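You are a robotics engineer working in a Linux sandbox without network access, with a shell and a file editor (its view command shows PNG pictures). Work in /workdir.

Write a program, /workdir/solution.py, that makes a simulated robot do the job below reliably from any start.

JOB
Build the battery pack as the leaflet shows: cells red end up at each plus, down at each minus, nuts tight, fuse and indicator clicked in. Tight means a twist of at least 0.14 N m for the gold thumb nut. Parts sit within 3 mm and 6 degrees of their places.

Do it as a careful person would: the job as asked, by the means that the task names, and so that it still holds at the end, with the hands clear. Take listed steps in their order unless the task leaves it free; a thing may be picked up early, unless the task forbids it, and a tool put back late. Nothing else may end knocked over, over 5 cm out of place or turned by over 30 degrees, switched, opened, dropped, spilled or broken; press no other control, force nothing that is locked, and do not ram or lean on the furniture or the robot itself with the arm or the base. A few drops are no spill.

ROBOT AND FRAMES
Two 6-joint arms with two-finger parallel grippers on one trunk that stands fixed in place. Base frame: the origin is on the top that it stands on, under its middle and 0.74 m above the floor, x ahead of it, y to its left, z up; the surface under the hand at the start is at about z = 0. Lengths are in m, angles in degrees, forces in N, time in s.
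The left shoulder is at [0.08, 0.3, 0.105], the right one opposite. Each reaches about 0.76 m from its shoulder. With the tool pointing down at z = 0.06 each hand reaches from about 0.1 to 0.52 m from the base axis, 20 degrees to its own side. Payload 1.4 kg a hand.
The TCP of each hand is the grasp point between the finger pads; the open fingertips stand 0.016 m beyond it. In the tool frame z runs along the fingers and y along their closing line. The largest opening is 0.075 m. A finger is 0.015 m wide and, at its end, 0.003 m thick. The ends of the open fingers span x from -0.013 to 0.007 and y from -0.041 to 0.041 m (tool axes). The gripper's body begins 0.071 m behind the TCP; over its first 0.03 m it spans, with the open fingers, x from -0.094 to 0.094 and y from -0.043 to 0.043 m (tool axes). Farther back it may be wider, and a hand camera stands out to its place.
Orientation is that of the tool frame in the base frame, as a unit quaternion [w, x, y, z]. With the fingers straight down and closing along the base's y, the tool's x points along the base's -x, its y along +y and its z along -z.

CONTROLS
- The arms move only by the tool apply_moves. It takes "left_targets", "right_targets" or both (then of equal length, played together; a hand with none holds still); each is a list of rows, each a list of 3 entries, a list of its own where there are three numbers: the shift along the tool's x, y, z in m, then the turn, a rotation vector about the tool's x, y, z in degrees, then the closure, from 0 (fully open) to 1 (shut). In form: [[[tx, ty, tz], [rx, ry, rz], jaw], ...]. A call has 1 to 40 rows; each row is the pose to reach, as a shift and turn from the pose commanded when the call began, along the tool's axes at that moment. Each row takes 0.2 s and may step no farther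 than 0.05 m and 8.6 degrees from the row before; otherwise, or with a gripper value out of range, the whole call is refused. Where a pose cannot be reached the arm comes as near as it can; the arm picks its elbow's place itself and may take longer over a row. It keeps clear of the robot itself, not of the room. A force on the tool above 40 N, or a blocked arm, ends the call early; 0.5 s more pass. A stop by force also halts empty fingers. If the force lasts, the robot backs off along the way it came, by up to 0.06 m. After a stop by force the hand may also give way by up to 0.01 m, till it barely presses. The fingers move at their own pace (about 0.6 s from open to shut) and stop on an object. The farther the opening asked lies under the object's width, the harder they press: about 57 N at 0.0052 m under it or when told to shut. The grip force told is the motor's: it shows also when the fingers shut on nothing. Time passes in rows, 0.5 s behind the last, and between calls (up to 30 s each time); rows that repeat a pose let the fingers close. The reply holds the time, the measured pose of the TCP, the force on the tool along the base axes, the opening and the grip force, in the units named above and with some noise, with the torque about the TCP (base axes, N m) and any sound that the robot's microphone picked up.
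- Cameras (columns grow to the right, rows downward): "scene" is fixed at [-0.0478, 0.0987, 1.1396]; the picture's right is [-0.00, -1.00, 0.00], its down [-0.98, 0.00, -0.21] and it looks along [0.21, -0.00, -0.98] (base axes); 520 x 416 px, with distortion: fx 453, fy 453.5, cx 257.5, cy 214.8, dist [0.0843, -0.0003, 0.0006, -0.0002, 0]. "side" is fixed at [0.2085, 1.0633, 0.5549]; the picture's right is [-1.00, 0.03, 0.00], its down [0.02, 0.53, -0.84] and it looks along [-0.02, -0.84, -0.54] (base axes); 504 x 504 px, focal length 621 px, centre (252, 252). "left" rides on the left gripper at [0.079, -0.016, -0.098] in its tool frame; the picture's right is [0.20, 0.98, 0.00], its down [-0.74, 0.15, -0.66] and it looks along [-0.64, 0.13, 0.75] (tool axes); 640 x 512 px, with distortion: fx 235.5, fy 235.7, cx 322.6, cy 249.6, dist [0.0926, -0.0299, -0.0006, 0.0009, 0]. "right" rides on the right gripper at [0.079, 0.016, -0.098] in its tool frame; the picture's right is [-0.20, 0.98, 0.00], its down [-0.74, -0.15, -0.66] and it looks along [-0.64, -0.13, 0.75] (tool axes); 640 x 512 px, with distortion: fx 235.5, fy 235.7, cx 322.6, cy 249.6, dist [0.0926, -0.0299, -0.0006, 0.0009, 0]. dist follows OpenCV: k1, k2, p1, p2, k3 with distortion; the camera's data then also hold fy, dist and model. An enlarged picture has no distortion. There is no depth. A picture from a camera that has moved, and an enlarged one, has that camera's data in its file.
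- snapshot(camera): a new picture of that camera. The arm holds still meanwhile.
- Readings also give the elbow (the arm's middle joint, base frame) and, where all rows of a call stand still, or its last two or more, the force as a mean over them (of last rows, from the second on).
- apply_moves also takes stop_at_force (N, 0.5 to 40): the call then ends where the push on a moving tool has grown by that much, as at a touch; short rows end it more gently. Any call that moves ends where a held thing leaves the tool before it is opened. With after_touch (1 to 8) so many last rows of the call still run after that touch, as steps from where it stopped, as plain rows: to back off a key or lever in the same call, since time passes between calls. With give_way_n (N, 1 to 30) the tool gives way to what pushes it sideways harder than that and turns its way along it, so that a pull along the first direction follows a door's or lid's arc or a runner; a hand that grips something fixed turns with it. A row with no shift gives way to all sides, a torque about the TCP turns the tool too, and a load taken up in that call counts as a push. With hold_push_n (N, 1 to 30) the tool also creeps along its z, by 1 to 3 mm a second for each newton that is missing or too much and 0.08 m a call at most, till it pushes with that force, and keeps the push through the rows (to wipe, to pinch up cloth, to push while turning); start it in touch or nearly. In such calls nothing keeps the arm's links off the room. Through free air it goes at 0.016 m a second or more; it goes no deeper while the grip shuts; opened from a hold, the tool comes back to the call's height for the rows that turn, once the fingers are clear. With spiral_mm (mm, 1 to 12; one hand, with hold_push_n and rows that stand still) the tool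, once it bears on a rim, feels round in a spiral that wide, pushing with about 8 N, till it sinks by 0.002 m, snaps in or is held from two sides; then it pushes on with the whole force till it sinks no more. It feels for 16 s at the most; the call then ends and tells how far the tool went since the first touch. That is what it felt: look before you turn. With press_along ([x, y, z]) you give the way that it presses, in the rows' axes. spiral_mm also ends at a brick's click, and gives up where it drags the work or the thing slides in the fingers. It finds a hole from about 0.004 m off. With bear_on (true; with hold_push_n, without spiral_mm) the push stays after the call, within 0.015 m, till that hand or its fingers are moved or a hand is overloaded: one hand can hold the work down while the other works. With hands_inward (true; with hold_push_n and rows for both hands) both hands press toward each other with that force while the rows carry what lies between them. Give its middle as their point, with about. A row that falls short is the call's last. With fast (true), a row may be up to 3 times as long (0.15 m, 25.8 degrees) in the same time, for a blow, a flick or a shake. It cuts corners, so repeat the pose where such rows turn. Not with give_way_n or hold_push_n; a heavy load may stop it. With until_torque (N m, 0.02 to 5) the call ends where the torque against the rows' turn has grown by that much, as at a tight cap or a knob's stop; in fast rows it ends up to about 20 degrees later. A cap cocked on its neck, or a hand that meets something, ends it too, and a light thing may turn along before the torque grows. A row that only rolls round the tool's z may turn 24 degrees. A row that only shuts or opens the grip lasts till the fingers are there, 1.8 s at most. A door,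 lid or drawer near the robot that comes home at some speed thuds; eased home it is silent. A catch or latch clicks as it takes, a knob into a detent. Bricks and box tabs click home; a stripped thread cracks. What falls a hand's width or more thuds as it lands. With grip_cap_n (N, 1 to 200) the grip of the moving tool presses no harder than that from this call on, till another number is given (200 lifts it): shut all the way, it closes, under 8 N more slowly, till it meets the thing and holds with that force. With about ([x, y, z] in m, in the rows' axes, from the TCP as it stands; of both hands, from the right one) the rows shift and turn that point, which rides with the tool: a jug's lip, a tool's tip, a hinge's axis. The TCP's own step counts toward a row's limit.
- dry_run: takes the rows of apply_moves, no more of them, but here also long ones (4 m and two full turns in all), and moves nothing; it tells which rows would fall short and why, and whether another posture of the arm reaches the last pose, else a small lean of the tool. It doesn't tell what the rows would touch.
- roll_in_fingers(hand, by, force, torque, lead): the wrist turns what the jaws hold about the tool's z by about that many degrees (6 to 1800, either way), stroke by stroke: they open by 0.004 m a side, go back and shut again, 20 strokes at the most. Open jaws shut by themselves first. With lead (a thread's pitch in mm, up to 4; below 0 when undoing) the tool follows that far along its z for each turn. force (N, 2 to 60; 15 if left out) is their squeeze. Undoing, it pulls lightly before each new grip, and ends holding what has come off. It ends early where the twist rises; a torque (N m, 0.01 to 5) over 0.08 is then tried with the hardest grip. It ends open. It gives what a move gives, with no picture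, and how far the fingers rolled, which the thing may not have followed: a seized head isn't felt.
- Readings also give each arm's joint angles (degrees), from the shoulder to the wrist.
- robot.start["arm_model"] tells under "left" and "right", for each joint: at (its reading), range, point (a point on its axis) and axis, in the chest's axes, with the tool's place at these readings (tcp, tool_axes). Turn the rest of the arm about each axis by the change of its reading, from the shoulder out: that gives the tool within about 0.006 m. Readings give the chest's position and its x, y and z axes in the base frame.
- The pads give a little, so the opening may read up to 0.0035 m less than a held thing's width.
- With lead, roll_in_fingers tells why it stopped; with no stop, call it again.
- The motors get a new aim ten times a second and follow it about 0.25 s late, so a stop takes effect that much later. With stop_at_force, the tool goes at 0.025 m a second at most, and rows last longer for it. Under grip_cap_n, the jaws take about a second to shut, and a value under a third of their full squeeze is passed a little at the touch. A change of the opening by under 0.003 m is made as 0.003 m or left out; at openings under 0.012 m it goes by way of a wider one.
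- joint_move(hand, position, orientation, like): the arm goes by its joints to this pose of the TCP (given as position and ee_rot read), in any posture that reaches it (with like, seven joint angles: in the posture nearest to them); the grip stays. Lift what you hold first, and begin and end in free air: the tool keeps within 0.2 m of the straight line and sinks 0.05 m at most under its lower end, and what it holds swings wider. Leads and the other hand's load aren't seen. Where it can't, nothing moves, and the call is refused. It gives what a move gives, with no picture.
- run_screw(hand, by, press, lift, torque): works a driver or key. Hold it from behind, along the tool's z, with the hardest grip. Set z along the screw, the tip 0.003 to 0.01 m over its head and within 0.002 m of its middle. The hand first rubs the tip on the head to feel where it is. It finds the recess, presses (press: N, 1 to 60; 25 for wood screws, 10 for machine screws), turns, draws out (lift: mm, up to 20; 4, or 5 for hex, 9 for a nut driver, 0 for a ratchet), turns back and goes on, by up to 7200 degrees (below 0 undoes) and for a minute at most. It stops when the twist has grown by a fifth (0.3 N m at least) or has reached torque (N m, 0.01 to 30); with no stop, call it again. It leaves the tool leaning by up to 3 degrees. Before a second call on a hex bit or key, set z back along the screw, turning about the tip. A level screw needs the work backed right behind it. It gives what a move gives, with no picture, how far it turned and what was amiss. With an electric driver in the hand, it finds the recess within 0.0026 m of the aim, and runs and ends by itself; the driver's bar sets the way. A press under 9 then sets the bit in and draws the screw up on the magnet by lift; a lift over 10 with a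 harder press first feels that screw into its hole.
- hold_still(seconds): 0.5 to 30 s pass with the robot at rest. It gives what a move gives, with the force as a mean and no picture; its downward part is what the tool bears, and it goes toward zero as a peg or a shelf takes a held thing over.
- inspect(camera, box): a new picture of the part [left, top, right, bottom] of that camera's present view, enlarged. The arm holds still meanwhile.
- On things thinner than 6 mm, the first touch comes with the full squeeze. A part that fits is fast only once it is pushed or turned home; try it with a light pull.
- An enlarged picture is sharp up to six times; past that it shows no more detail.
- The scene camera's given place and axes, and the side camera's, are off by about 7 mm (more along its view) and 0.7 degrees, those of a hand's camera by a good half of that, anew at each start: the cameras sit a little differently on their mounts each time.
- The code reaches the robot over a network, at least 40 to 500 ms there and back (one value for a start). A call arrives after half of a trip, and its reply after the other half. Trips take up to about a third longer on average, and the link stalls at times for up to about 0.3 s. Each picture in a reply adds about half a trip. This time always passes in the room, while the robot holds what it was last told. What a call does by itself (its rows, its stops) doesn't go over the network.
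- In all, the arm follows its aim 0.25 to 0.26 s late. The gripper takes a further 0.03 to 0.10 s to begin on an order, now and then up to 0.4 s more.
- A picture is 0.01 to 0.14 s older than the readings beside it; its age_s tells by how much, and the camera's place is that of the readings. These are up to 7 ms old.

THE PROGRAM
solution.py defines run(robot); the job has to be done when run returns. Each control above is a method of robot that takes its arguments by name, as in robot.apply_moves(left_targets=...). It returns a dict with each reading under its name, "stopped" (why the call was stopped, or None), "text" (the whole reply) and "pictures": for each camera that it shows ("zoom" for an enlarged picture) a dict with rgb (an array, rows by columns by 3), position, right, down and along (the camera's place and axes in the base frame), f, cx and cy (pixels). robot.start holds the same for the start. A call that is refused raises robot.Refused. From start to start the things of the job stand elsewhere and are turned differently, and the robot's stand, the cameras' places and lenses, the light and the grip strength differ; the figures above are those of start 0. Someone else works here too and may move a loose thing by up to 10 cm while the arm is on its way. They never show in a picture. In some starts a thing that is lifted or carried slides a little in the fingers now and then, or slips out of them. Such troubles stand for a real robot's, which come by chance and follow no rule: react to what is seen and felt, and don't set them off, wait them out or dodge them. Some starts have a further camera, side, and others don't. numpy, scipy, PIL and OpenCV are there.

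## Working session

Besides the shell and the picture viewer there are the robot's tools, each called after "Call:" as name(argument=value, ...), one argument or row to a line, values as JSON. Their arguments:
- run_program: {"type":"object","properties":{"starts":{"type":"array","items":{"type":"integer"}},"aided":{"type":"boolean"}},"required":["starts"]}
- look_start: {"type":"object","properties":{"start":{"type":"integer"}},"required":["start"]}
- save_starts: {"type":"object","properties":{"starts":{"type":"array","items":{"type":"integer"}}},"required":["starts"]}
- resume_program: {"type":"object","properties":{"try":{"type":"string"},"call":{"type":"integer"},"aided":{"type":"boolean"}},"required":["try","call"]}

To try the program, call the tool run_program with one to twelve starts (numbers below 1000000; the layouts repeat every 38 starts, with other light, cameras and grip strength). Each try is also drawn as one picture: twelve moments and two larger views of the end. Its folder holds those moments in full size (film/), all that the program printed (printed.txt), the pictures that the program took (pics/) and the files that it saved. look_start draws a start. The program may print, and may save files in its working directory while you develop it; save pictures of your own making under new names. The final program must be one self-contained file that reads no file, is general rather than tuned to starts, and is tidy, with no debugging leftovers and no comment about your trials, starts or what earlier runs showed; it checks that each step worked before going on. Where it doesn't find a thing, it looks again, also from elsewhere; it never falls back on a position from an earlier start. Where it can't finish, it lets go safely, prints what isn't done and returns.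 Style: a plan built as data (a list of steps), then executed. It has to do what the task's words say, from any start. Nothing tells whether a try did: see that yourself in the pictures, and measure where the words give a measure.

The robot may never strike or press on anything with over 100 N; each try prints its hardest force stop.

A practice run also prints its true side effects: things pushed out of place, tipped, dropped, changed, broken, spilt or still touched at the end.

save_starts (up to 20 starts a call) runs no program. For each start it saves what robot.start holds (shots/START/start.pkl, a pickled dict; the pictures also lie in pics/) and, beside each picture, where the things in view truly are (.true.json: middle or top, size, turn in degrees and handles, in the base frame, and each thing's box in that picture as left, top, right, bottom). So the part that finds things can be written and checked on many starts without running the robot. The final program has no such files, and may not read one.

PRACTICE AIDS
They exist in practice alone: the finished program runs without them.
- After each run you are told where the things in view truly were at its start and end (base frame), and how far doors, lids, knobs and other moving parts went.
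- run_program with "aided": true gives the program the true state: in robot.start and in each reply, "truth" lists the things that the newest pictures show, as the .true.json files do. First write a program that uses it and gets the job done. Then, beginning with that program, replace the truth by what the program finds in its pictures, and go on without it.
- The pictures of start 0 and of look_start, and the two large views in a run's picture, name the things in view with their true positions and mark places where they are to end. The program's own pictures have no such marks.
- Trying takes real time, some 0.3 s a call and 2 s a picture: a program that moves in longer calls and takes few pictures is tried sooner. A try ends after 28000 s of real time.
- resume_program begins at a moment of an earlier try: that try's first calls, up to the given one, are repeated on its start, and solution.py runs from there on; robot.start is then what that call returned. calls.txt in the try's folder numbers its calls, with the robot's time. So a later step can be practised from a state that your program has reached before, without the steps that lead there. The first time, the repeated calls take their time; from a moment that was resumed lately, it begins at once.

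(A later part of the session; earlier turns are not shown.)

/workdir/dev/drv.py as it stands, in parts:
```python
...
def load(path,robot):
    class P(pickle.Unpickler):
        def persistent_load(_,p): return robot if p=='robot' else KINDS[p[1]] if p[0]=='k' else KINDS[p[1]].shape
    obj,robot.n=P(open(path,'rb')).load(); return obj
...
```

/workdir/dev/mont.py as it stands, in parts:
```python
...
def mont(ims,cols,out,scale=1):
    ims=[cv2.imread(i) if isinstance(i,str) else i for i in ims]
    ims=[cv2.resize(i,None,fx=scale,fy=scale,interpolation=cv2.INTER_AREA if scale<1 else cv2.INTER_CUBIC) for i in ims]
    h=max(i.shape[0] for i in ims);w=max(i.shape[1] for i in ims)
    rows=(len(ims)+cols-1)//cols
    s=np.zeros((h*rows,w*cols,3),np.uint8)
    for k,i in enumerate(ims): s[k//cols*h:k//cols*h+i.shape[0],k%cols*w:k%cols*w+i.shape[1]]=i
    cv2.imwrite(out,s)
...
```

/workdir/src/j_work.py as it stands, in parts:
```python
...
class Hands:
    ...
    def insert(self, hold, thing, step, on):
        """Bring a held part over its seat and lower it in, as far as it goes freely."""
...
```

```bash
cd /workdir; cat src/h_plan.py src/j_work.py
```

```text
import heapq
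import itertools

from g_eyes import *

# ------------------------------------------------- which hand holds it how

JAW_SPARE = 0.016
HOVER, AIR_BACK = 0.035, 0.04
EXCHANGE_COST = 5.0


def in_mm(length):
    return int(round(length / MM))


def strain(room):
    """The cost of coming so near a joint's limit (degrees)."""
    return np.where(room > JOINT_ROOM, np.maximum(9 - room, 0) ** 2 / 25 + 0.2 / (1 + np.abs(room) / 10), np.inf)


def crowding(room):
    """The cost of having so little room (m)."""
    return np.where(room > -0.0012, (np.maximum(0.005 - room, 0) / 0.003) ** 2, np.inf)


def backed(T, way):
    return T @ pose((0, 0, -way))


def raised(T, way):
    return shifted(T, way * Z)


class Hold:
    """An arm's grip on a part that is at a place; grasp is the tool's pose in the part's frame."""

    def __init__(self, arm, grip, place, twin, cost):
        self.arm, self.grip, self.place, self.twin, self.cost = arm, grip, place, twin, cost
        self.grasp = twin @ grip.T
        self.tool = place @ self.grasp
        self.opening = grip.width + JAW_SPARE
        self.in_air = False


class Planner:
    """Finds the holds by which a part gets from where it is to its seat, changing hands or grips if it must."""

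    def __init__(self, bench, thing, free_spots):
        self.bench, self.thing, self.kind = bench, thing, thing.kind
        self.obstacles = bench.obstacles([thing])
        self.free_spots = free_spots
        self.banks, self.tables = {}, {}

    def strains(self, arm, grip, places, away, way):
        """For each place and twin of the part, the strain of holding it there and going so far away."""
        tools = places[:, None] @ self.kind.twins @ grip.T
        cost = np.full(tools.shape[:2], np.inf)
        near = arm.chain.room(arm.chain.solve(tools)) > -7
        if near.any():
            q = arm.readings_for(np.stack([tools[near], away(tools[near], way)]))
            cost[near] = strain(arm.chain.room(q).min(0)) + np.abs(q[0, :, 5]) / 600
        return cost

    def crowded(self, hold, lift):
        """The cost of the want of room to take a part up from a place, or to put it there."""
        arm, room = hold.arm, self.bench.room
        q = arm.readings_for(np.array([raised(hold.tool, h) for h in (0, 0.012, 0.026, lift)]))
        least = room(arm, q, in_mm(hold.opening), self.obstacles + [(self.kind.shape, hold.place)]).min()
        if least > -0.0012:
            least = min(least, room(arm, q[:1], in_mm(hold.grip.width), self.obstacles)[0],
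                        room(arm, q[-1:], in_mm(hold.grip.width), self.obstacles, (self.kind, inv(hold.grasp)))[0] + 0.003)
        return float(crowding(least))

    def hold_at(self, arm, grip, place, lift):
        """The best of an arm's holds with one grip at a place."""
        cost = self.strains(arm, grip, place[None], raised, lift)[0]
        best = None
        for k in np.argsort(cost):
            if cost[k] >= (best.cost if best else np.inf):
                break
            hold = Hold(arm, grip, place, self.kind.twins[k], cost[k])
            hold.cost += self.crowded(hold, lift)
            if hold.cost < (best.cost if best else np.inf):
                best = hold
        return best

    def bank(self, where):
        """Places at which the part may change hands."""
        if where not in self.banks:
            rng = self.bench.rng
            if where == "air":
                count = 12000 // len(self.kind.twins) + 600
                middles = rng.uniform([0.16, -0.14, 0.11], [0.42, 0.14, 0.26], (count, 3))
                places = pose(middles, Rotation.random(count, rng).as_matrix()) @ pose(-self.kind.shape.middle)
            else:
                rest = min(self.kind.rests, key=lambda rest: angle(rest[2, :3], self.thing.pose[2, :3]))
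                if self.kind is CELL and abs(rest[2, 2]) < 0.5:
                    rest = self.kind.rests[0]
                yaws = [0] if self.kind.round else range(0, 360 // len(self.kind.twins), 20)
                places = np.array([flat(x, y, 0, yaw) @ rest for x, y in self.free_spots(self.kind) for yaw in yaws])
            self.banks[where] = places.reshape(-1, 4, 4)
        return self.banks[where]

    def table(self, where, arm, grip):
        key = (where, arm, grip)
        if key not in self.tables:
            away, way = (backed, AIR_BACK) if where == "air" else (raised, HOVER)
            self.tables[key] = self.strains(arm, grip, self.bank(where), away, way)
        return self.tables[key]

    def on_table(self, giver, taker):
        """The holds for standing the part on a free spot and taking it anew."""
        cost = self.table("table", *giver).min(1, initial=np.inf) + self.table("table", *taker).min(1, initial=np.inf)
        best = (np.inf, None, None)
        for k in np.argsort(cost)[:6]:
            if cost[k] + 0.3 < best[0]:
                put = self.hold_at(*giver, self.bank("table")[k], HOVER)
                take = put and self.hold_at(*taker, self.bank("table")[k], HOVER)
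                if take and put.cost + take.cost < best[0]:
                    best = (put.cost + take.cost, put, take)
        return best

    def hands_apart(self, giver, taker):
        """For each twin of the taker's grip, the cost of the want of room between the hands and round the part."""
        (first, held), (second, grip) = giver, taker
        tools = self.kind.twins @ grip.T
        least = np.inf
        for shut, wide in ((held.width, grip.width + JAW_SPARE), (held.width + JAW_SPARE, grip.width)):
            skin, margins = hand_skin(second.side, in_mm(wide))
            others = [(hand_shape(first.side, in_mm(shut)), held.T)] + [(self.kind.shape, pose())] * (wide > grip.width)
            least = np.minimum(least, nearest(spread_over(tools, skin), margins, others) - 0.002)
        return crowding(least)

    def in_air(self, giver, taker):
        """The holds for passing the part from hand to hand."""
        best = (np.inf, None, None)
        apart = self.hands_apart(giver, taker)
        if np.isinf(apart).all():
            return best
        twins, count = self.kind.twins, len(self.kind.twins)
        gives, takes = self.table("air", *giver), self.table("air", *taker)
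        useful = np.flatnonzero(np.isfinite(gives.min(1) + takes.min(1)))
        cost = gives[useful, :, None] + takes[useful, None, :] + apart[(np.arange(count) - np.arange(count)[:, None]) % count]
        cost += 4 * self.bank("air")[useful, 2, 3][:, None, None]
        pairs = cost.reshape(len(useful), count * count)
        for k in np.argsort(pairs.min(1))[:12]:
            i, j = divmod(pairs[k].argmin(), count)
            if pairs[k].min() + 0.3 < best[0]:
                place = self.bank("air")[useful[k]] @ twins[i]
                give, take = Hold(*giver, place, twins[0], 0), Hold(*taker, place, twins[(j - i) % count], 0)
                total = pairs[k].min() + self.crowded_in_air(give, take)
                best = min(best, (total, give, take), key=lambda option: option[0])
        return best

    def crowded_in_air(self, give, take):
        q = [hold.arm.readings_for(np.array([hold.tool, backed(hold.tool, AIR_BACK)])) for hold in (give, take)]
        least = np.inf
        for hold, own, mate, theirs in ((give, q[0], take, q[1]), (take, q[1], give, q[0])):
            wide, load = in_mm(hold.opening), (self.kind, inv(hold.grasp))
            least = min(least, self.bench.room(hold.arm, own, wide, self.obstacles, load).min() - 0.012,
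                        self.bench.room(hold.arm, own, wide, [], None, (theirs[0], in_mm(mate.grip.width))).min())
        return float(crowding(least))

    def chain(self, seat, lift, grips_to_seat):
        """The cheapest holds, in turn, from where the part is to the seat: taken, then given up and taken anew, then seated."""
        arms, thing = self.bench.arms, self.thing
        holder = thing.parent if isinstance(thing.parent, Arm) else None
        nodes = [(arm, grip) for arm in arms for grip in self.kind.grips]
        if holder:
            own = Grip(inv(thing.T), holder.grip.width, holder.grip.depth, holder.grip.cost)
            starts = [Hold(holder, own, thing.pose, np.eye(4), 0.0)]
        else:
            starts = [hold for hold in (self.hold_at(*node, thing.pose, HOVER) for node in nodes) if hold]
        last = nodes + [(holder, own)] if holder else nodes
        ends = {node: self.hold_at(*node, seat, lift) for node in last if grips_to_seat(node[1])}
        ends = {node: hold for node, hold in ends.items() if hold}
        if not starts or not ends:
            raise Trouble(f"no hand can {'seat' if starts else 'take'} the {self.kind.name}")
        least = min(hold.cost + node[1].cost for node, hold in ends.items())

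        def to_go(node):
            return min(ends[node].cost if node in ends else np.inf, EXCHANGE_COST + least)

        order = itertools.count()
        queue = [(hold.cost + hold.grip.cost + to_go((hold.arm, hold.grip)), next(order), hold.cost + hold.grip.cost, [hold], None)
                 for hold in starts]
        heapq.heapify(queue)
        reached, tried, best = set(), 0, (np.inf, None)
        while queue and queue[0][0] + tried / 60 < best[0] and tried < 1500:
            _, _, cost, holds, coming = heapq.heappop(queue)
            node = (holds[-1].arm, holds[-1].grip)
            if coming is None and node not in reached:
                reached.add(node)
                if node in ends and cost + ends[node].cost < best[0]:
                    best = (cost + ends[node].cost, holds + [ends[node]])
                for other in nodes if len(holds) < 7 else ():
                    for way in (self.in_air,) * (other[0] is not node[0]) + (self.on_table,):
                        rough = cost + EXCHANGE_COST + other[1].cost + 0.5
                        heapq.heappush(queue, (rough + to_go(other), next(order), cost, holds, (way, other)))
            elif coming is not None and coming[1] not in reached:
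                way, other = coming
                extra, give, take = way(node, other)
                tried += 1
                if take:
                    give.in_air = way == self.in_air
                    cost += EXCHANGE_COST + other[1].cost + extra
                    heapq.heappush(queue, (cost + to_go(other), next(order), cost, holds + [give, take], None))
        self.tried = tried
        if best[1] is None:
            raise Trouble(f"no way was found to bring the {self.kind.name} to its seat")
        self.total = best[0]
        return best[1]
from h_plan import *

# -------------------------------------------------------------- the handwork

PARKED = np.array([-60.0, -32, 108, 80, 90, 0])
SEEN, HIDDEN, MISSING = "seen", "hidden", "missing"


class Moved(Trouble):
    """A thing is not where the plan took it to be."""


def doubts_about(thing):
    """How far a thing may have gone since it was last seen: a little, or more."""
    if isinstance(thing.parent, Arm):
        A = adjoint(inv(thing.T) @ pose((0, 0, 0.008)))
        return [A @ spread_of(*sizes) @ A.T for sizes in (((1.2, 0.4, 1.2), (1, 2, 1)), ((4, 0.6, 4), (2, 10, 2)))]
    R = thing.pose[:3, :3]
    yaw = 0.01 if thing.kind.round and abs(R[2, 2]) > 0.9 else 1
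    if thing.fitted:
        return [spread_of(0.3, (0.3, 0.3, 0.2 * yaw), R), spread_of((1, 1, 3), (2, 2, yaw), R)]
    return [spread_of((1.5, 1.5, 0.3), (0.3, 0.3, 1.5 * yaw), R), spread_of((10, 10, 1.5), (1.5, 1.5, 12 * yaw), R)]


class Hands:
    """Takes parts up, passes them on and puts them down, looking at each stage."""

    def __init__(self, bench, eyes):
        self.bench, self.eyes = bench, eyes

    def look(self, arm, things, points=None):
        """Measure things with a hand's camera, and tell for each whether it is seen, hidden or missing."""
        view = self.eyes.close_up(arm.side, corners_of(things) if points is None else points, 0.014)
        found = []
        for thing in things:
            fit = self.eyes.measure(view, thing, doubts_about(thing))
            found.append(HIDDEN if fit.count < 25 else SEEN if fit.score >= GOOD_FIT else MISSING)
        return found

    def park(self, arm):
        if np.abs(arm.q - PARKED).max() > 6:
            self.bench.travel(arm, PARKED)

    def go(self, arm, T, opening=None):
        q = arm.readings_for(T)
        if arm.chain.room(q) < 0.3:
            raise Moved(f"the {arm.side} arm doesn't reach")
        self.bench.travel(arm, q, opening)

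    def sight(self, arm, thing):
        """Look at the part that a hand is about to take."""
        before = carry(thing.pose, thing.shape.corners)
        if self.look(arm, [thing])[0] != SEEN:
            thing.lost = True
            raise Trouble(f"the {thing.kind.name} is not where it was")
        if np.linalg.norm(carry(thing.pose, thing.shape.corners) - before, axis=1).max() > 0.014:
            raise Moved(f"the {thing.kind.name} lies a little elsewhere")

    def grasp(self, hold, thing, away, way):
        """Come in on a part from so far away, and shut the fingers on it."""
        arm = hold.arm

        def tool(distance):
            return away(thing.pose @ hold.grasp, distance)

        self.go(arm, tool(way), hold.opening)
        self.sight(arm, thing)
        arm.glide(tool(0.02), 0.008)
        arm.settle(tool(0.02), within=0.001, tries=2)
        self.sight(arm, thing)
        arm.glide(tool(0), 0.005)
        arm.settle(tool(0), within=0.0009, tries=3)
        arm.set_jaws(0)
        if not -0.0045 < arm.width - hold.grip.width < 0.003:
            arm.set_jaws(hold.opening)
            arm.glide(away(arm.pose, way), 0.008)
            thing.loosen(doubts_about(thing)[1])
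            raise Trouble(f"the fingers shut to {in_mm(arm.width)} mm on the {thing.kind.name}")
        pads, meant = pose((0, 0, 0.016 - hold.grip.depth)), inv(hold.grasp)
        slip = offset(pads, inv(arm.pose) @ thing.pose @ hold.grasp @ pads) * [1, 0, 1, 0, 1, 0]
        T = nudge(pads, slip) @ inv(pads) @ meant
        A = adjoint(inv(T) @ pads)
        thing.reset(T, A @ spread_of((0.7, 0.3, 0.7), (1, 1.5, 1)) @ A.T, arm)
        arm.held, arm.grip = thing, hold.grip

    def check_held(self, arm):
        thing = arm.held
        if arm.width < arm.grip.width - 0.006:
            raise Trouble(f"the {thing.kind.name} has slipped out")
        self.look(arm, [thing])

    def release(self, arm, parent=None):
        thing = arm.held
        thing.attach(parent)
        arm.held = None
        arm.set_jaws(arm.grip.width + JAW_SPARE)
        return thing

    def take(self, hold, thing):
        arm = hold.arm
        self.park(self.bench.other(arm))
        self.grasp(hold, thing, raised, HOVER)
        arm.glide(raised(arm.pose, HOVER), 0.006)
        self.check_held(arm)

    def stand(self, hold, thing):
        """Put a held part down on the table."""
        arm = hold.arm
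        self.park(self.bench.other(arm))
        self.go(arm, raised(hold.tool, HOVER))
        self.check_held(arm)
        place = hold.place @ hold.twin
        tool = place @ inv(thing.T)
        arm.glide(raised(tool, 0.008), 0.008)
        arm.settle(raised(tool, 0.008), within=0.001, tries=2)
        arm.glide(raised(tool, -0.004), 0.003)
        self.release(arm)
        thing.reset(shifted(place, (thing.pose - place)[:3, 3] * [1, 1, 0]), 2 * doubts_about(thing)[0])
        arm.glide(raised(arm.pose, HOVER), 0.006)
        self.sight(arm, thing)

    def pass_on(self, give, take, thing):
        """Pass a held part to the other hand."""
        giver, taker = give.arm, take.arm
        self.park(taker)
        self.go(giver, give.tool)
        self.check_held(giver)
        self.grasp(take, thing, backed, AIR_BACK)
        giver.held = None
        giver.set_jaws(give.opening)
        giver.glide(backed(giver.pose, AIR_BACK), 0.008)
        self.check_held(taker)

    def pack(self):
        return [thing for thing in self.bench.things if thing.kind is BASE or thing.fitted]

    def insert(self, hold, thing, step, on):
        """Bring a held part over its seat and lower it in, as far as it goes freely."""
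        arm = hold.arm
        bottom = thing.shape.corners[(thing.shape.corners @ step.seat[2, :3]).argsort()[:24]]

        def tool(height):
            return raised(on.pose @ step.seat @ hold.twin, height) @ inv(thing.T)

        def height():
            return (inv(on.pose) @ thing.pose)[2, 3] - step.seat[2, 3]

        def survey(near):
            points = carry(thing.pose, thing.shape.corners)
            points = np.vstack([points, points - height() * Z]) if near else corners_of(self.pack() + [thing])
            found = self.look(arm, [thing] + self.pack(), np.vstack([points + 0.025, points - 0.025]) if near else points)
            if found[1] == MISSING and not near:
                self.pack()[0].lost = True
                raise Trouble("the base is not where it was")

        self.park(self.bench.other(arm))
        self.go(arm, tool(step.clear))
        self.check_held(arm)
        survey(False)
        if thing.shape.radius > 0.05:
            arm.glide(tool(step.clear + 0.004) @ pose((0, 0.035 * np.sign(arm.camera.T[1, 3]), 0)), 0.01)
            survey(False)
        arm.glide(tool(step.clear), 0.006)
        arm.settle(tool(step.clear), carry(thing.T, bottom), within=0.001, tries=3)
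        wander = np.zeros(3)
        for attempt in range(7):
            over = step.mouth + 0.0035
            arm.glide(tool(over), 0.005)
            arm.settle(tool(over), carry(thing.T, bottom), within=0.0007, tries=2)
            survey(True)
            arm.settle(shifted(tool(over), wander), carry(thing.T, bottom), within=0.0005, tries=5)
            arm.glide(shifted(tool(step.mouth - 0.009), wander), 0.002)
            self.note("first", height(), arm)
            if height() < step.mouth - 0.0025:
                arm.glide(tool(step.let_go - 0.004), 0.003)
                self.note("down", height(), arm)
                if height() > step.let_go + 0.002:
                    arm.glide(tool(step.let_go - 0.008), 0.002)
            survey(True)
            self.note("seen", height(), arm)
            if height() < step.let_go + 0.0025:
                return
            wander = np.r_[self.bench.rng.normal(0, 0.0003 * attempt, 2), 0]
        arm.glide(tool(step.clear), 0.005)
        raise Trouble(f"the {thing.kind.name} does not go in")

    def note(self, *_):
        pass

    def leave(self, arm, thing, step, on, twin):
        """Let a seated part go and rise clear of it."""
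        self.release(arm, on)
        thing.fitted = True
        thing.reset(step.seat @ twin, spread_of(0.4, (0.4, 0.4, 0.3)), on)
        arm.glide(raised(arm.pose, 0.028), 0.006)
```

```bash
cd /workdir; cat dev/drv.py dev/off.py dev/nutx.py dev/geo.py dev/mont.py solution.py
```

```text
import sys,pickle,time,json,os,io,traceback
sys.path[:0]=['/workdir/src','/workdir/dev']
from j_work import *
from geo import draw
from off import KN,truth_pose,truth,fill,spots_of,name
np.set_printoptions(precision=2,suppress=True,linewidth=170)
U=np.array([1000]*3+[57.296]*3)
KINDS=[BASE,CELL,SPACER,BRIDGE,NUT,FUSE,INDICATOR]
class Count:
    def __init__(s,robot,n=0): s._r=robot; s.n=n; s.start=robot.start; s.Refused=robot.Refused; s.last=None; s.t=0
    def __getattr__(s,k):
        f=getattr(s._r,k)
        def g(**a):
            s.n+=1; r=f(**a); s.last=r; s.t=r.get('t',s.t)
            odd={k:v for k,v in r.items() if not k.startswith(('left_','right_','chest','t','pictures','left joints','right joints','stopped','zoom')) and 'times; it' not in k}
            if odd or r.get('stopped'): print('   !! c%d'%s.n,k,odd,r.get('stopped'))
            return r
        return g
def save(obj,robot,path):
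    class P(pickle.Pickler):
        def persistent_id(_,o):
            if o is robot: return 'robot'
            for i,k in enumerate(KINDS):
                if o is k: return ('k',i)
                if o is k.shape: return ('s',i)
    P(open(path,'wb')).dump((obj,robot.n))
def load(path,robot):
    class P(pickle.Unpickler):
        def persistent_load(_,p): return robot if p=='robot' else KINDS[p[1]] if p[0]=='k' else KINDS[p[1]].shape
    obj,robot.n=P(open(path,'rb')).load(); return obj
LOG=True
class DevHands(Hands):
    n=0
    def look(s,arm,things,points=None):
        e=s.eyes; side=arm.side; m=e.measure; out=[]; st={}
        def measure(v,th,d):
            before=inv(e.cameras[side].pose)@th.pose; f=m(v,th,d); now=inv(e.cameras[side].pose)@th.pose; st['v']=v
            c=th.shape.middle; dd=(e.cameras[side].pose[:3,:3]@(carry(now,c)-carry(before,c)))*1000
            if f.count>=25 and (th in things[:2] or th.kind is BRIDGE or f.score<.6): out.append('%s %.2f/%d d%.1f a%.1f'%(th.kind.name[:3],f.score,f.count,np.linalg.norm(dd),gap(now,before)[1]))
            return f
        e.measure=measure
        try: r=Hands.look(s,arm,things,points)
        finally: del e.measure
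        im=None
        for th in things: im=draw(st['v'],th.shape,inv(e.cameras[side].pose)@th.pose,e.hiders_for(side,th),im=im)
        if LOG:
            v=st['v']; back=inv(e.cameras[side].pose)
            pickle.dump(dict(rgb=v.rgb,f=v.f,c=v.c,dist=v.dist,side=side,open=arm.opening,tool=back@arm.pose,cam=e.cameras[side].pose,things=[(t.kind.name,back@t.pose,t in things,t.fitted,t.parent is arm) for t in s.bench.things]),open('v%03d.pkl'%s.n,'wb'))
        cv2.imwrite('v%03d.jpg'%s.n,im); print('    v%d c%d'%(s.n,s.bench.robot.n),side[0],'; '.join(out),flush=True); s.n+=1
        return r
    def note(s,tag,h,arm): print('   ',tag,'%.1f'%(h*1000),'F',arm.force,flush=True)
class Step:
    def __init__(s,kind,on,seat,mouth,clear,let_go): s.kind,s.on,s.seat,s.mouth,s.clear,s.let_go=kind,on,seat,mouth*MM,clear*MM,let_go*MM
PLAN=[Step(CELL,BASE,at(x,0,8),14,73,3) for x in POCKETS[::2]]+[Step(CELL,BASE,at(x,0,73,rot(X,180)),14,73,3) for x in POCKETS[1::2]]
PLAN+=[Step(SPACER,BASE,at(0,0,48),44,54,1),Step(BRIDGE,BASE,at(0,0,73),19,30,1)]+[Step(NUT,BASE,at(x,0,83),9,21,6) for x in STUDS]
PLAN+=[Step(FUSE,BRIDGE,at(FUSE_X,0,3),7,19,4),Step(INDICATOR,BRIDGE,at(INDICATOR_X,0,4),6,19,4)]
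def survey(h,arm,things,n,dmax=0.28):
    b,e=h.bench,h.eyes; rng=b.rng; pts=corners_of(things); c=pts.mean(0); lens=e.lenses[arm.side]
    for k in range(n):
        for _ in range(100000):
            T=pose([*(c[:2]+rng.uniform(-.2,.2,2)),rng.uniform(0.05,0.2)],rot([*rng.normal(size=2),0],rng.uniform(0,45))@rot(Z,rng.uniform(-180,180))@DOWN)
            loc=carry(inv(T@arm.camera.T),pts); uv=lens.pixels(loc)
            if loc[:,2].min()<0.05 or np.linalg.norm(loc.mean(0))>dmax or not(lens.within(uv,40).all() and uv[:,1].max()<235): continue
            q=arm.readings_for(T)
            if arm.chain.room(q)>4 and b.own_room(arm,q,arm.opening)[0]>0.022: break
        b.travel(arm,q); h.look(arm,things)
def setup(robot,start):
    b=Bench(robot); e=Eyes(b); fill(b,truth(start)); h=DevHands(b,e); base=[t for t in b.things if t.kind is BASE][0]
    b.furniture+=[(Shape([block(0,0,0,250,200,600,'none')]),flat(.6,0,0,0))]
    for a in b.arms:
        a.take_aim(); a.glide(shifted(a.pose,[-0.1,0,0.04]),0.03); e.check_fingers(a)
    for a in b.arms: h.park(b.other(a)); survey(h,a,[base],2)
    return h
def bring(h,step,thing=None):
    b=h.bench; on=[t for t in b.things if t.kind is step.on][0]
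    th=thing or min((t for t in b.things if t.kind is step.kind and not t.fitted),key=lambda t:np.linalg.norm(t.pose[:2,3]-[.1,-.3]))
    for _ in range(12):
        c=Planner(b,th,spots_of(b)).chain(on.pose@step.seat,step.clear,lambda g:True)
        print('  plan',th.kind.name,name(c[0])+''.join(('~' if g.in_air else '_')+name(t) for g,t in zip(c[1:-1:2],c[2::2])),'c',b.robot.n,'t',b.robot.t,flush=True)
        try:
            if th.parent is None: h.take(c[0],th); print('    in hand',offset(inv(c[0].grasp),th.T)*U,c[0].arm.width)
            elif len(c)==2: h.insert(c[1],th,step,on); return c[1],th,on
            elif c[1].in_air: h.pass_on(c[1],c[2],th); print('    in hand',offset(inv(c[2].grasp),th.T)*U,c[2].arm.width)
            else: h.stand(c[1],th)
        except Moved as e: print('  moved',e)
def do(h,k):
    step=PLAN[k]; hold,th,on=bring(h,step); h.leave(hold.arm,th,step,on,hold.twin); h.look(hold.arm,[th]); print('  home off',offset(step.seat@hold.twin,th.T)*U)
    save(h,h.bench.robot,'s%d.pkl'%k); print('STEP',k,'call',h.bench.robot.n,'t',h.bench.robot.t,flush=True)
import sys,pickle,time,json,os
sys.path[:0]=['/workdir/src','/workdir/dev']
from h_plan import *
np.set_printoptions(precision=2,suppress=True,linewidth=170)
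KN={'pack base':BASE,'lithium cell':CELL,'spacer frame':SPACER,'contact bridge':BRIDGE,'gold thumb nut':NUT,'plug-in fuse':FUSE,'charge indicator':INDICATOR}
def truth_pose(t):
    k=KN[t['name']]; c=np.array(t['centre']); h=k.shape.corners[:,2].max()/2
    return flat(*c,t['yaw'])@spin(X,t['tilt'])@pose((0,0,-h))
class Fake:
    def __init__(s,n): s.start=pickle.load(open(f'/workdir/shots/{n}/start.pkl','rb'))
def truth(n):
    seen={}
    for cam in('scene','side','left','right'):
        p=f'/workdir/shots/{n}/pics/000_{cam}.true.json'
        if os.path.exists(p):
            for t in json.load(open(p))['things']: seen[t['name'],tuple(t['centre'])]=t
    return list(seen.values())
def fill(b,things):
    for t in things:
        if t['name'] in KN:
            k=KN[t['name']]; T=truth_pose(t)
            b.add(k,T,spread_of((2,2,.5),(.3,.3,.01 if k.round else 1.5) if k not in(FUSE,INDICATOR) else 4,T[:3,:3]))
        elif t['name'] not in('leaflet',):
            l,w,h=np.array(t['size'])*1000
            b.furniture.append((Shape([block(0,0,-h/2,h/2,l,w,'none')]),flat(*t['centre'],t['yaw'])))
def spots_of(b):
    def f(kind):
        g=np.array([[x,y,0.004] for x in np.arange(.12,.46,.025) for y in np.arange(-.45,.6,.025)])
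        r=kind.shape.radius if kind.shape.radius>.05 else 0.012
        room=nearest(g[:,None],np.array([r+0.02]),b.obstacles())
        return g[room>0.02][:,:2]
    return f
STEPS=[(CELL,at(x,0,8),.073) for x in POCKETS[::2]]+[(CELL,at(x,0,73,rot(X,180)),.073) for x in POCKETS[1::2]]+[(SPACER,at(0,0,48),.054),(BRIDGE,at(0,0,73),.03)]+[(NUT,at(x,0,88),.016) for x in STUDS]+[(FUSE,at(FUSE_X,0,76),.019),(INDICATOR,at(INDICATOR_X,0,77),.019)]
def name(h):
    T=h.grip.T; return '%s%+d@%d'%(h.arm.side[0].upper(),round(math.degrees(math.atan2(-T[0,2]-T[1,2],-T[2,2]))),(T@[0,0,.012,1])[0 if h.grip.width==.03 else 2]*1000)
if __name__=='__main__':
  for n in map(int,sys.argv[1:]):
    b=Bench(Fake(n)); fill(b,truth(n)); base=[t for t in b.things if t.kind is BASE][0]; out=[]
    for kind,S,lift in STEPS:
        th=min((t for t in b.things if t.kind is kind and not t.fitted),key=lambda t:np.linalg.norm(t.pose[:2,3]-[.1,-.3]))
        t0=time.time(); p=Planner(b,th,spots_of(b))
        try:
            c=p.chain(base.pose@S,lift,lambda g:True)
            out.append('%s %s %.1f/%.0fs'%(kind.name[:3],name(c[0])+''.join(('~' if g.in_air else '_')+name(t) for g,t in zip(c[1:-1:2],c[2::2])),p.total,time.time()-t0))
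        except Trouble as e: out.append('!!'+str(e)+' %.0fs'%(time.time()-t0))
        th.T=base.pose@S; th.fitted=True
    print(n,' | '.join(out),flush=True)
from drv import *
def sweep(h,a,nut,grasp):
    turns=np.arange(0,720,6.); T=nut.pose@spin(Z,turns)@grasp; q=a.readings_for(T)
    ok=(a.chain.room(q)>3)&(h.bench.room(a,q,36,h.bench.obstacles([nut]))>0.001)&np.r_[True,np.abs(np.diff(q,axis=0)).max(1)<30]
    best=(0,0); n=0
    for i,o in enumerate(ok):
        n=n+1 if o else 0; best=max(best,(n,i))
    return turns[best[1]],turns[best[1]-best[0]+1]
def tr(robot,names=('gold thumb nut','contact bridge','pack base')):
    r=robot.inspect(camera='scene',box=[150,100,400,300])
    return [(t['name'][:2],t['centre'][2],t['yaw'],t['tilt']) for t in r['truth'] if t['name'] in names]
def screw(h,a,th,total,lim=None,cap=200,step=16,first=True):
    b=h.bench; robot=b.robot; on=[t for t in b.things if t.kind is BASE][0]; bridge=[t for t in b.things if t.kind is BRIDGE][0]
    grasp=NUT.grips[0].T; hi,lo=sweep(h,a,th,grasp); S=th.T.copy(); p0=hi; done=0
    def tool(phi,z): return on.pose@raised(S,z)@spin(Z,phi)@grasp
    def turn(p0,p1,z0,z1,per=8,**o):
        n=math.ceil(abs(p1-p0)/per); a.follow([a.aim_for(tool(p,z)) for p,z in zip(np.linspace(p0,p1,n+1)[1:],np.linspace(z0,z1,n+1)[1:])],**o)
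    h.park(b.other(a)); h.go(a,tool(p0,.025),.036); h.look(a,[on,bridge,th]); a.glide(tool(p0,0),.005); end=False; print('NUT',th.T[0,3],total)
    while not end:
        a.settle(tool(p0,0),within=.001,tries=2); a.set_jaws(0,grip_cap_n=cap); p=p0; out=[]; a.trim[:]=0
        if lim is None:
            p=max(lo,p0-(total-done)); turn(p0,p,-.003,-.003,16,fast=True); done+=p0-p; end=done>=total-1; out.append('%.2f'%a.torque[2])
        else:
          while abs(p-p0)<hi-lo-step and not end:
            turn(p,p-step,-.003,-.003); p-=step; done+=step; out.append('%.2f'%a.torque[2]); end=a.torque[2]>lim or done>=abs(total)
        a.set_jaws(.036); S[2,3]-=(p0-p)/360e3; th.T=S.copy(); turn(p,p0,.002,.002,24,fast=True)
        th.loosen(spread_of((.05,.05,.5),(.1,.1,.01))); h.look(a,[on,bridge,th],corners_of([th]))
        print(' '.join(out),'turned',p0-p,'h %.2f'%(th.T[2,3]*1000),tr(robot)); S[2,3]=th.T[2,3]
    a.glide(raised(a.pose,.025),.006); a.set_jaws(.036,grip_cap_n=200)
import sys,glob,pickle,time; sys.path[:0]=['/workdir/src','/workdir/dev']
from b_sight import *
from mont import mont
np.set_printoptions(precision=3,suppress=True,linewidth=200)
def cross_mark(x,y,z,l,w):
    a,b=l/2,w/2
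    return np.array([[x+i,y+j,z] for i,j in((a,b),(b,b),(b,a),(-b,a),(-b,b),(-a,b),(-a,-b),(-b,-b),(-b,-a),(b,-a),(b,-b),(a,-b))])
BASE=dict(pz=5,pr=5,pb=0.5,bl=140,bw=26,bz=17,pitch=23,disc=4.5,dz=5,mouth=9.6,mz=15.5,sx=82,hexr=5.5,hexz=48,sr=3,my=-23.5,ml=12,mw=3,nl=12,nw=3,tx=-87,ty=-23,tl=14,tz=12,td=3.5,ph=0,tip=2)
def base(g):
    g=type('G',(),g)
    xs=(np.arange(6)-2.5)*g.pitch
    S=[block(0,0,0,g.pz,196,68,'dark',g.pr,g.pb),block(0,0,g.pz,g.bz,g.bl,g.bw,'dark'),block(g.tx,g.ty,g.pz,g.tz,g.tl,g.tl,'red',1.5,0.5)]
    for x in(-g.sx,g.sx): S+=[turned(x,0,[(g.pz,g.hexr),(g.hexz,g.hexr)],'gold',6,g.ph),turned(x,0,[(g.hexz,g.sr),(90,g.sr),(92,g.tip)],'any',16)]
    M=[Mark(ring(x,0,g.dz,g.disc),'bright',ring(x,0,g.mz,g.mouth)) for x in xs]
    M+=[Mark(cross_mark(x,g.my,g.pz,g.ml,g.mw),'red') if i%2==0 else Mark(oblong(x,g.my,g.pz,g.nl,g.nw),'bright') for i,x in enumerate(xs)]
    M+=[Mark(ring(g.tx,g.ty,g.tz,g.td),'bright')]
    return Shape(S,M)
def draw(view,shape,T,others=(),scale=1,im=None,col=(0,255,0)):
    if im is None: im=cv2.resize(view.rgb[:,:,::-1],None,fx=scale,fy=scale,interpolation=cv2.INTER_CUBIC)
    p,n,c=outlines(view,shape,T,others,spacing=4/scale*1.5)
    if len(p):
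      for u,v in (view.pixels(carry(T,p))+0.5)*scale-0.5: cv2.circle(im,(int(round(u*8)),int(round(v*8))),6,col,-1,cv2.LINE_AA,3)
    return im
def cam_spread(T,shift,turn):
    A=adjoint(inv(T)); return A@spread_of(shift,turn)@A.T
if __name__=='__main__':
    log=pickle.load(open('runs/007_start0/log.pkl','rb'))
    sh=base(BASE); ims=[];out=[]
    for e in log:
        if e['tag']=='pic' and e['name'].startswith('base'):
            v=View(e['pic']); G=inv(v.pose)@flat(0.321,0.236,0,44)
            t=time.time();f=fit_shape(v,sh,G,cam_spread(G,6,2.5))
            D=inv(G@inv(f.T)); 
            print(e['name'],round(f.score,2),f.count,round(time.time()-t,2),offset(v.pose,flat(0.321,0.236,0,44)@inv(f.T))*([1000]*3+[57.3]*3))
            ims.append(draw(v,sh,f.T,im=draw(v,sh,G,col=(255,0,255))));out.append((e,f.T))
    mont(ims[:6],3,'view/a.png'); pickle.dump(out,open('dev/basefits.pkl','wb'))
import sys,cv2,numpy as np
def mont(ims,cols,out,scale=1):
    ims=[cv2.imread(i) if isinstance(i,str) else i for i in ims]
    ims=[cv2.resize(i,None,fx=scale,fy=scale,interpolation=cv2.INTER_AREA if scale<1 else cv2.INTER_CUBIC) for i in ims]
    h=max(i.shape[0] for i in ims);w=max(i.shape[1] for i in ims)
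    rows=(len(ims)+cols-1)//cols
    s=np.zeros((h*rows,w*cols,3),np.uint8)
    for k,i in enumerate(ims): s[k//cols*h:k//cols*h+i.shape[0],k%cols*w:k%cols*w+i.shape[1]]=i
    cv2.imwrite(out,s)
if __name__=='__main__':
    mont(sys.argv[4:],int(sys.argv[2]),sys.argv[1],float(sys.argv[3]))
import sys,re; sys.path.insert(0,'/workdir/dev')
from drv import *
def run(robot):
    b=Bench(robot); L,R=b.arms; e=Eyes(b); out=[]
    wedge=Shape([Solid([[x,y,z] for x,z in((430,0),(622,265),(622,0)) for y in(-600,600)],'none')])
    b.furniture+=[(wedge,pose()),(Shape([block(0,0,0,85,700,1600,'none')]),flat(.4,0,0,0))]
    for q0 in (45,-60):
        for a in b.arms: b.travel(a,np.r_[q0,PARKED[1:]])
        v=e.panorama('scene'); out.append(dict(rgb=v.rgb,told=v.told,f=v.f,c=v.c,q=[a.q for a in b.arms]))
    r=robot.snapshot(camera='scene')
    pickle.dump(dict(start=robot.start,pans=out,truth=r['truth']),open('pan.pkl','wb'))
    cv2.imwrite('pan.jpg',np.hstack([o['rgb'][...,::-1] for o in out]))
```

```bash
cd /workdir; ls runs/031_start1 shots/1 shots/1/pics; python3 - <<'E'
import pickle,cv2,json
d=pickle.load(open('runs/031_start1/pan.pkl','rb'))
print(d['pans'][0]['rgb'].shape,d['pans'][0]['f'])
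for t in d['truth']: print({k:v for k,v in t.items() if k not in('box',)})
im=cv2.imread('runs/031_start1/pan.jpg'); print(im.shape)
cv2.imwrite('view/a.jpg',cv2.resize(im,None,fx=.5,fy=.5,interpolation=cv2.INTER_AREA))
E
```

```text
runs/031_start1:
calls.txt
film
film.png
pan.jpg
pan.pkl
pics
printed.txt
solution.py

shots/1:
pics
start.pkl

shots/1/pics:
000_left.json
000_left.png
000_left.true.json
000_right.json
000_right.png
000_right.true.json
000_scene.json
000_scene.png
000_scene.true.json
000_side.json
000_side.png
000_side.true.json
(1191, 1486, 3) [1630.2 1630.2]
{'name': 'pack base', 'centre': [0.248, 0.064, 0.046], 'size': [0.196, 0.068, 0.092], 'yaw': 57.0, 'tilt': 0, 'foot_top_z': [0.0, 0.092]}
{'name': 'lithium cell', 'centre': [0.314, -0.148, 0.033], 'size': [0.018, 0.018, 0.065], 'yaw': -176.0, 'tilt': 0, 'foot_top_z': [0.0, 0.065]}
{'name': 'lithium cell', 'centre': [0.381, -0.167, 0.037], 'size': [0.018, 0.018, 0.065], 'yaw': -111.0, 'tilt': 0, 'foot_top_z': [0.004, 0.069]}
{'name': 'lithium cell', 'centre': [0.363, -0.216, 0.037], 'size': [0.018, 0.018, 0.065], 'yaw': -111.0, 'tilt': 0, 'foot_top_z': [0.004, 0.069]}
{'name': 'lithium cell', 'centre': [0.45, -0.138, 0.037], 'size': [0.018, 0.018, 0.065], 'yaw': -111.0, 'tilt': 0, 'foot_top_z': [0.004, 0.069]}
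{'name': 'lithium cell', 'centre': [0.432, -0.186, 0.037], 'size': [0.018, 0.018, 0.065], 'yaw': -111.0, 'tilt': 0, 'foot_top_z': [0.004, 0.069]}
{'name': 'lithium cell', 'centre': [0.285, -0.35, 0.033], 'size': [0.018, 0.018, 0.065], 'yaw': 144.0, 'tilt': 0, 'foot_top_z': [0.0, 0.065]}
{'name': 'spacer frame', 'centre': [0.338, 0.285, 0.02], 'size': [0.184, 0.03, 0.008], 'yaw': -89.0, 'tilt': 0, 'foot_top_z': [0.016, 0.024]}
{'name': 'contact bridge', 'centre': [0.408, 0.287, 0.021], 'size': [0.184, 0.03, 0.01], 'yaw': -89.0, 'tilt': 0, 'foot_top_z': [0.016, 0.026]}
{'name': 'gold thumb nut', 'centre': [0.153, -0.095, 0.007], 'size': [0.021, 0.021, 0.013], 'yaw': -1.0, 'tilt': 0, 'foot_top_z': [0.0, 0.013]}
{'name': 'gold thumb nut', 'centre': [0.28, -0.238, 0.007], 'size': [0.021, 0.021, 0.013], 'yaw': -159.0, 'tilt': 0, 'foot_top_z': [0.0, 0.013]}
{'name': 'plug-in fuse', 'centre': [0.259, 0.351, 0.015], 'size': [0.026, 0.01, 0.024], 'yaw': -68.0, 'tilt': 0, 'foot_top_z': [0.003, 0.027]}
{'name': 'charge indicator', 'centre': [0.237, 0.219, 0.008], 'size': [0.036, 0.022, 0.02], 'yaw': -108.0, 'tilt': 23, 'foot_top_z': [-0.006, 0.021]}
{'name': 'fuse holder', 'centre': [0.269, 0.327, 0.005], 'size': [0.096, 0.032, 0.01], 'yaw': -68.0, 'tilt': 0, 'foot_top_z': [0.0, 0.01]}
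{'name': 'keypad board', 'centre': [0.29, -0.585, 0.027], 'size': [0.18, 0.04, 0.018], 'yaw': -90.0, 'tilt': 0, 'foot_top_z': [0.018, 0.036]}
{'name': 'plate rest', 'centre': [0.33, -0.585, 0.009], 'size': [0.14, 0.11, 0.018], 'yaw': -90.0, 'tilt': 0, 'foot_top_z': [0.0, 0.018]}
(1191, 2972, 3)
```

View /workdir/view/a.jpg

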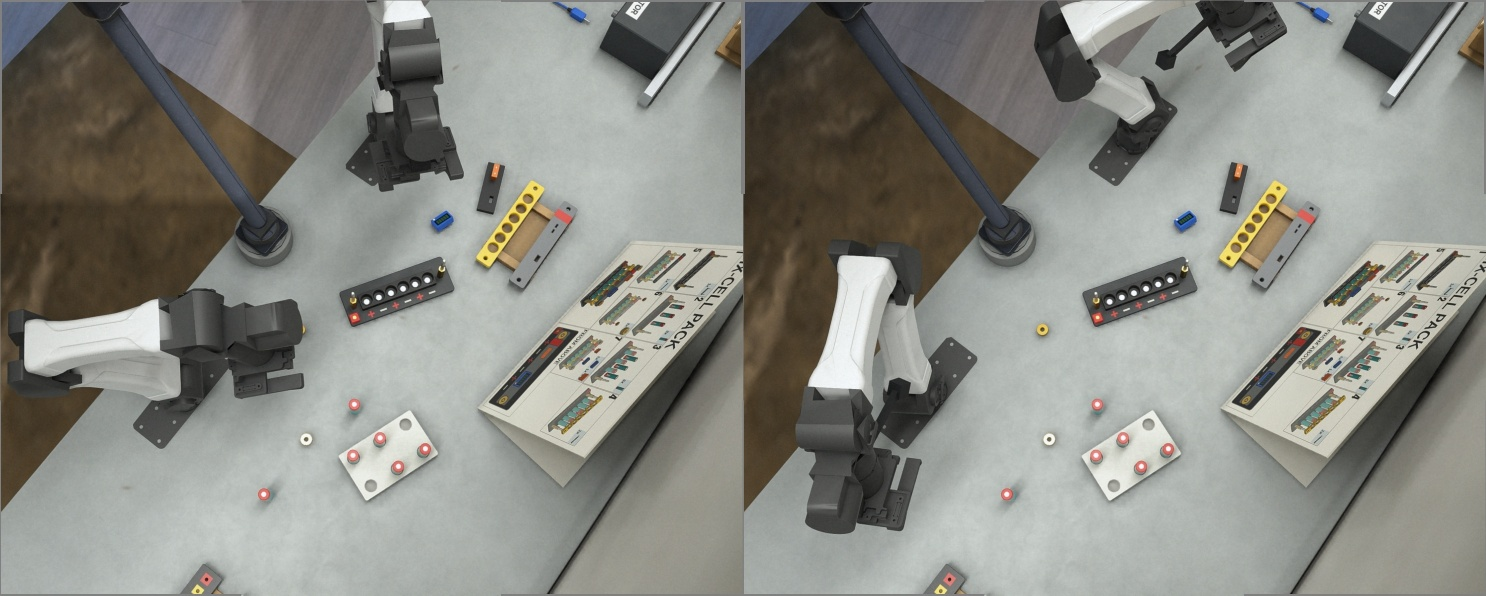

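```bash
cd /workdir; python3 - <<'E'
import pickle,cv2,sys
sys.path.insert(0,'dev')
from mont import mont
ims=[pickle.load(open(f'runs/031_start{n}/pan.pkl','rb'))['pans'][1]['rgb'][...,::-1] for n in (3,8,10,19,24,30,31,33,35)]
print([i.shape for i in ims])
mont([cv2.resize(i,(620,496),interpolation=cv2.INTER_AREA) for i in ims],3,'view/a.jpg')
E
```

```text
[(1191, 1486, 3), (1183, 1476, 3), (1184, 1483, 3), (1190, 1485, 3), (1191, 1486, 3), (1189, 1483, 3), (1184, 1483, 3), (1191, 1486, 3), (1184, 1482, 3)]
```

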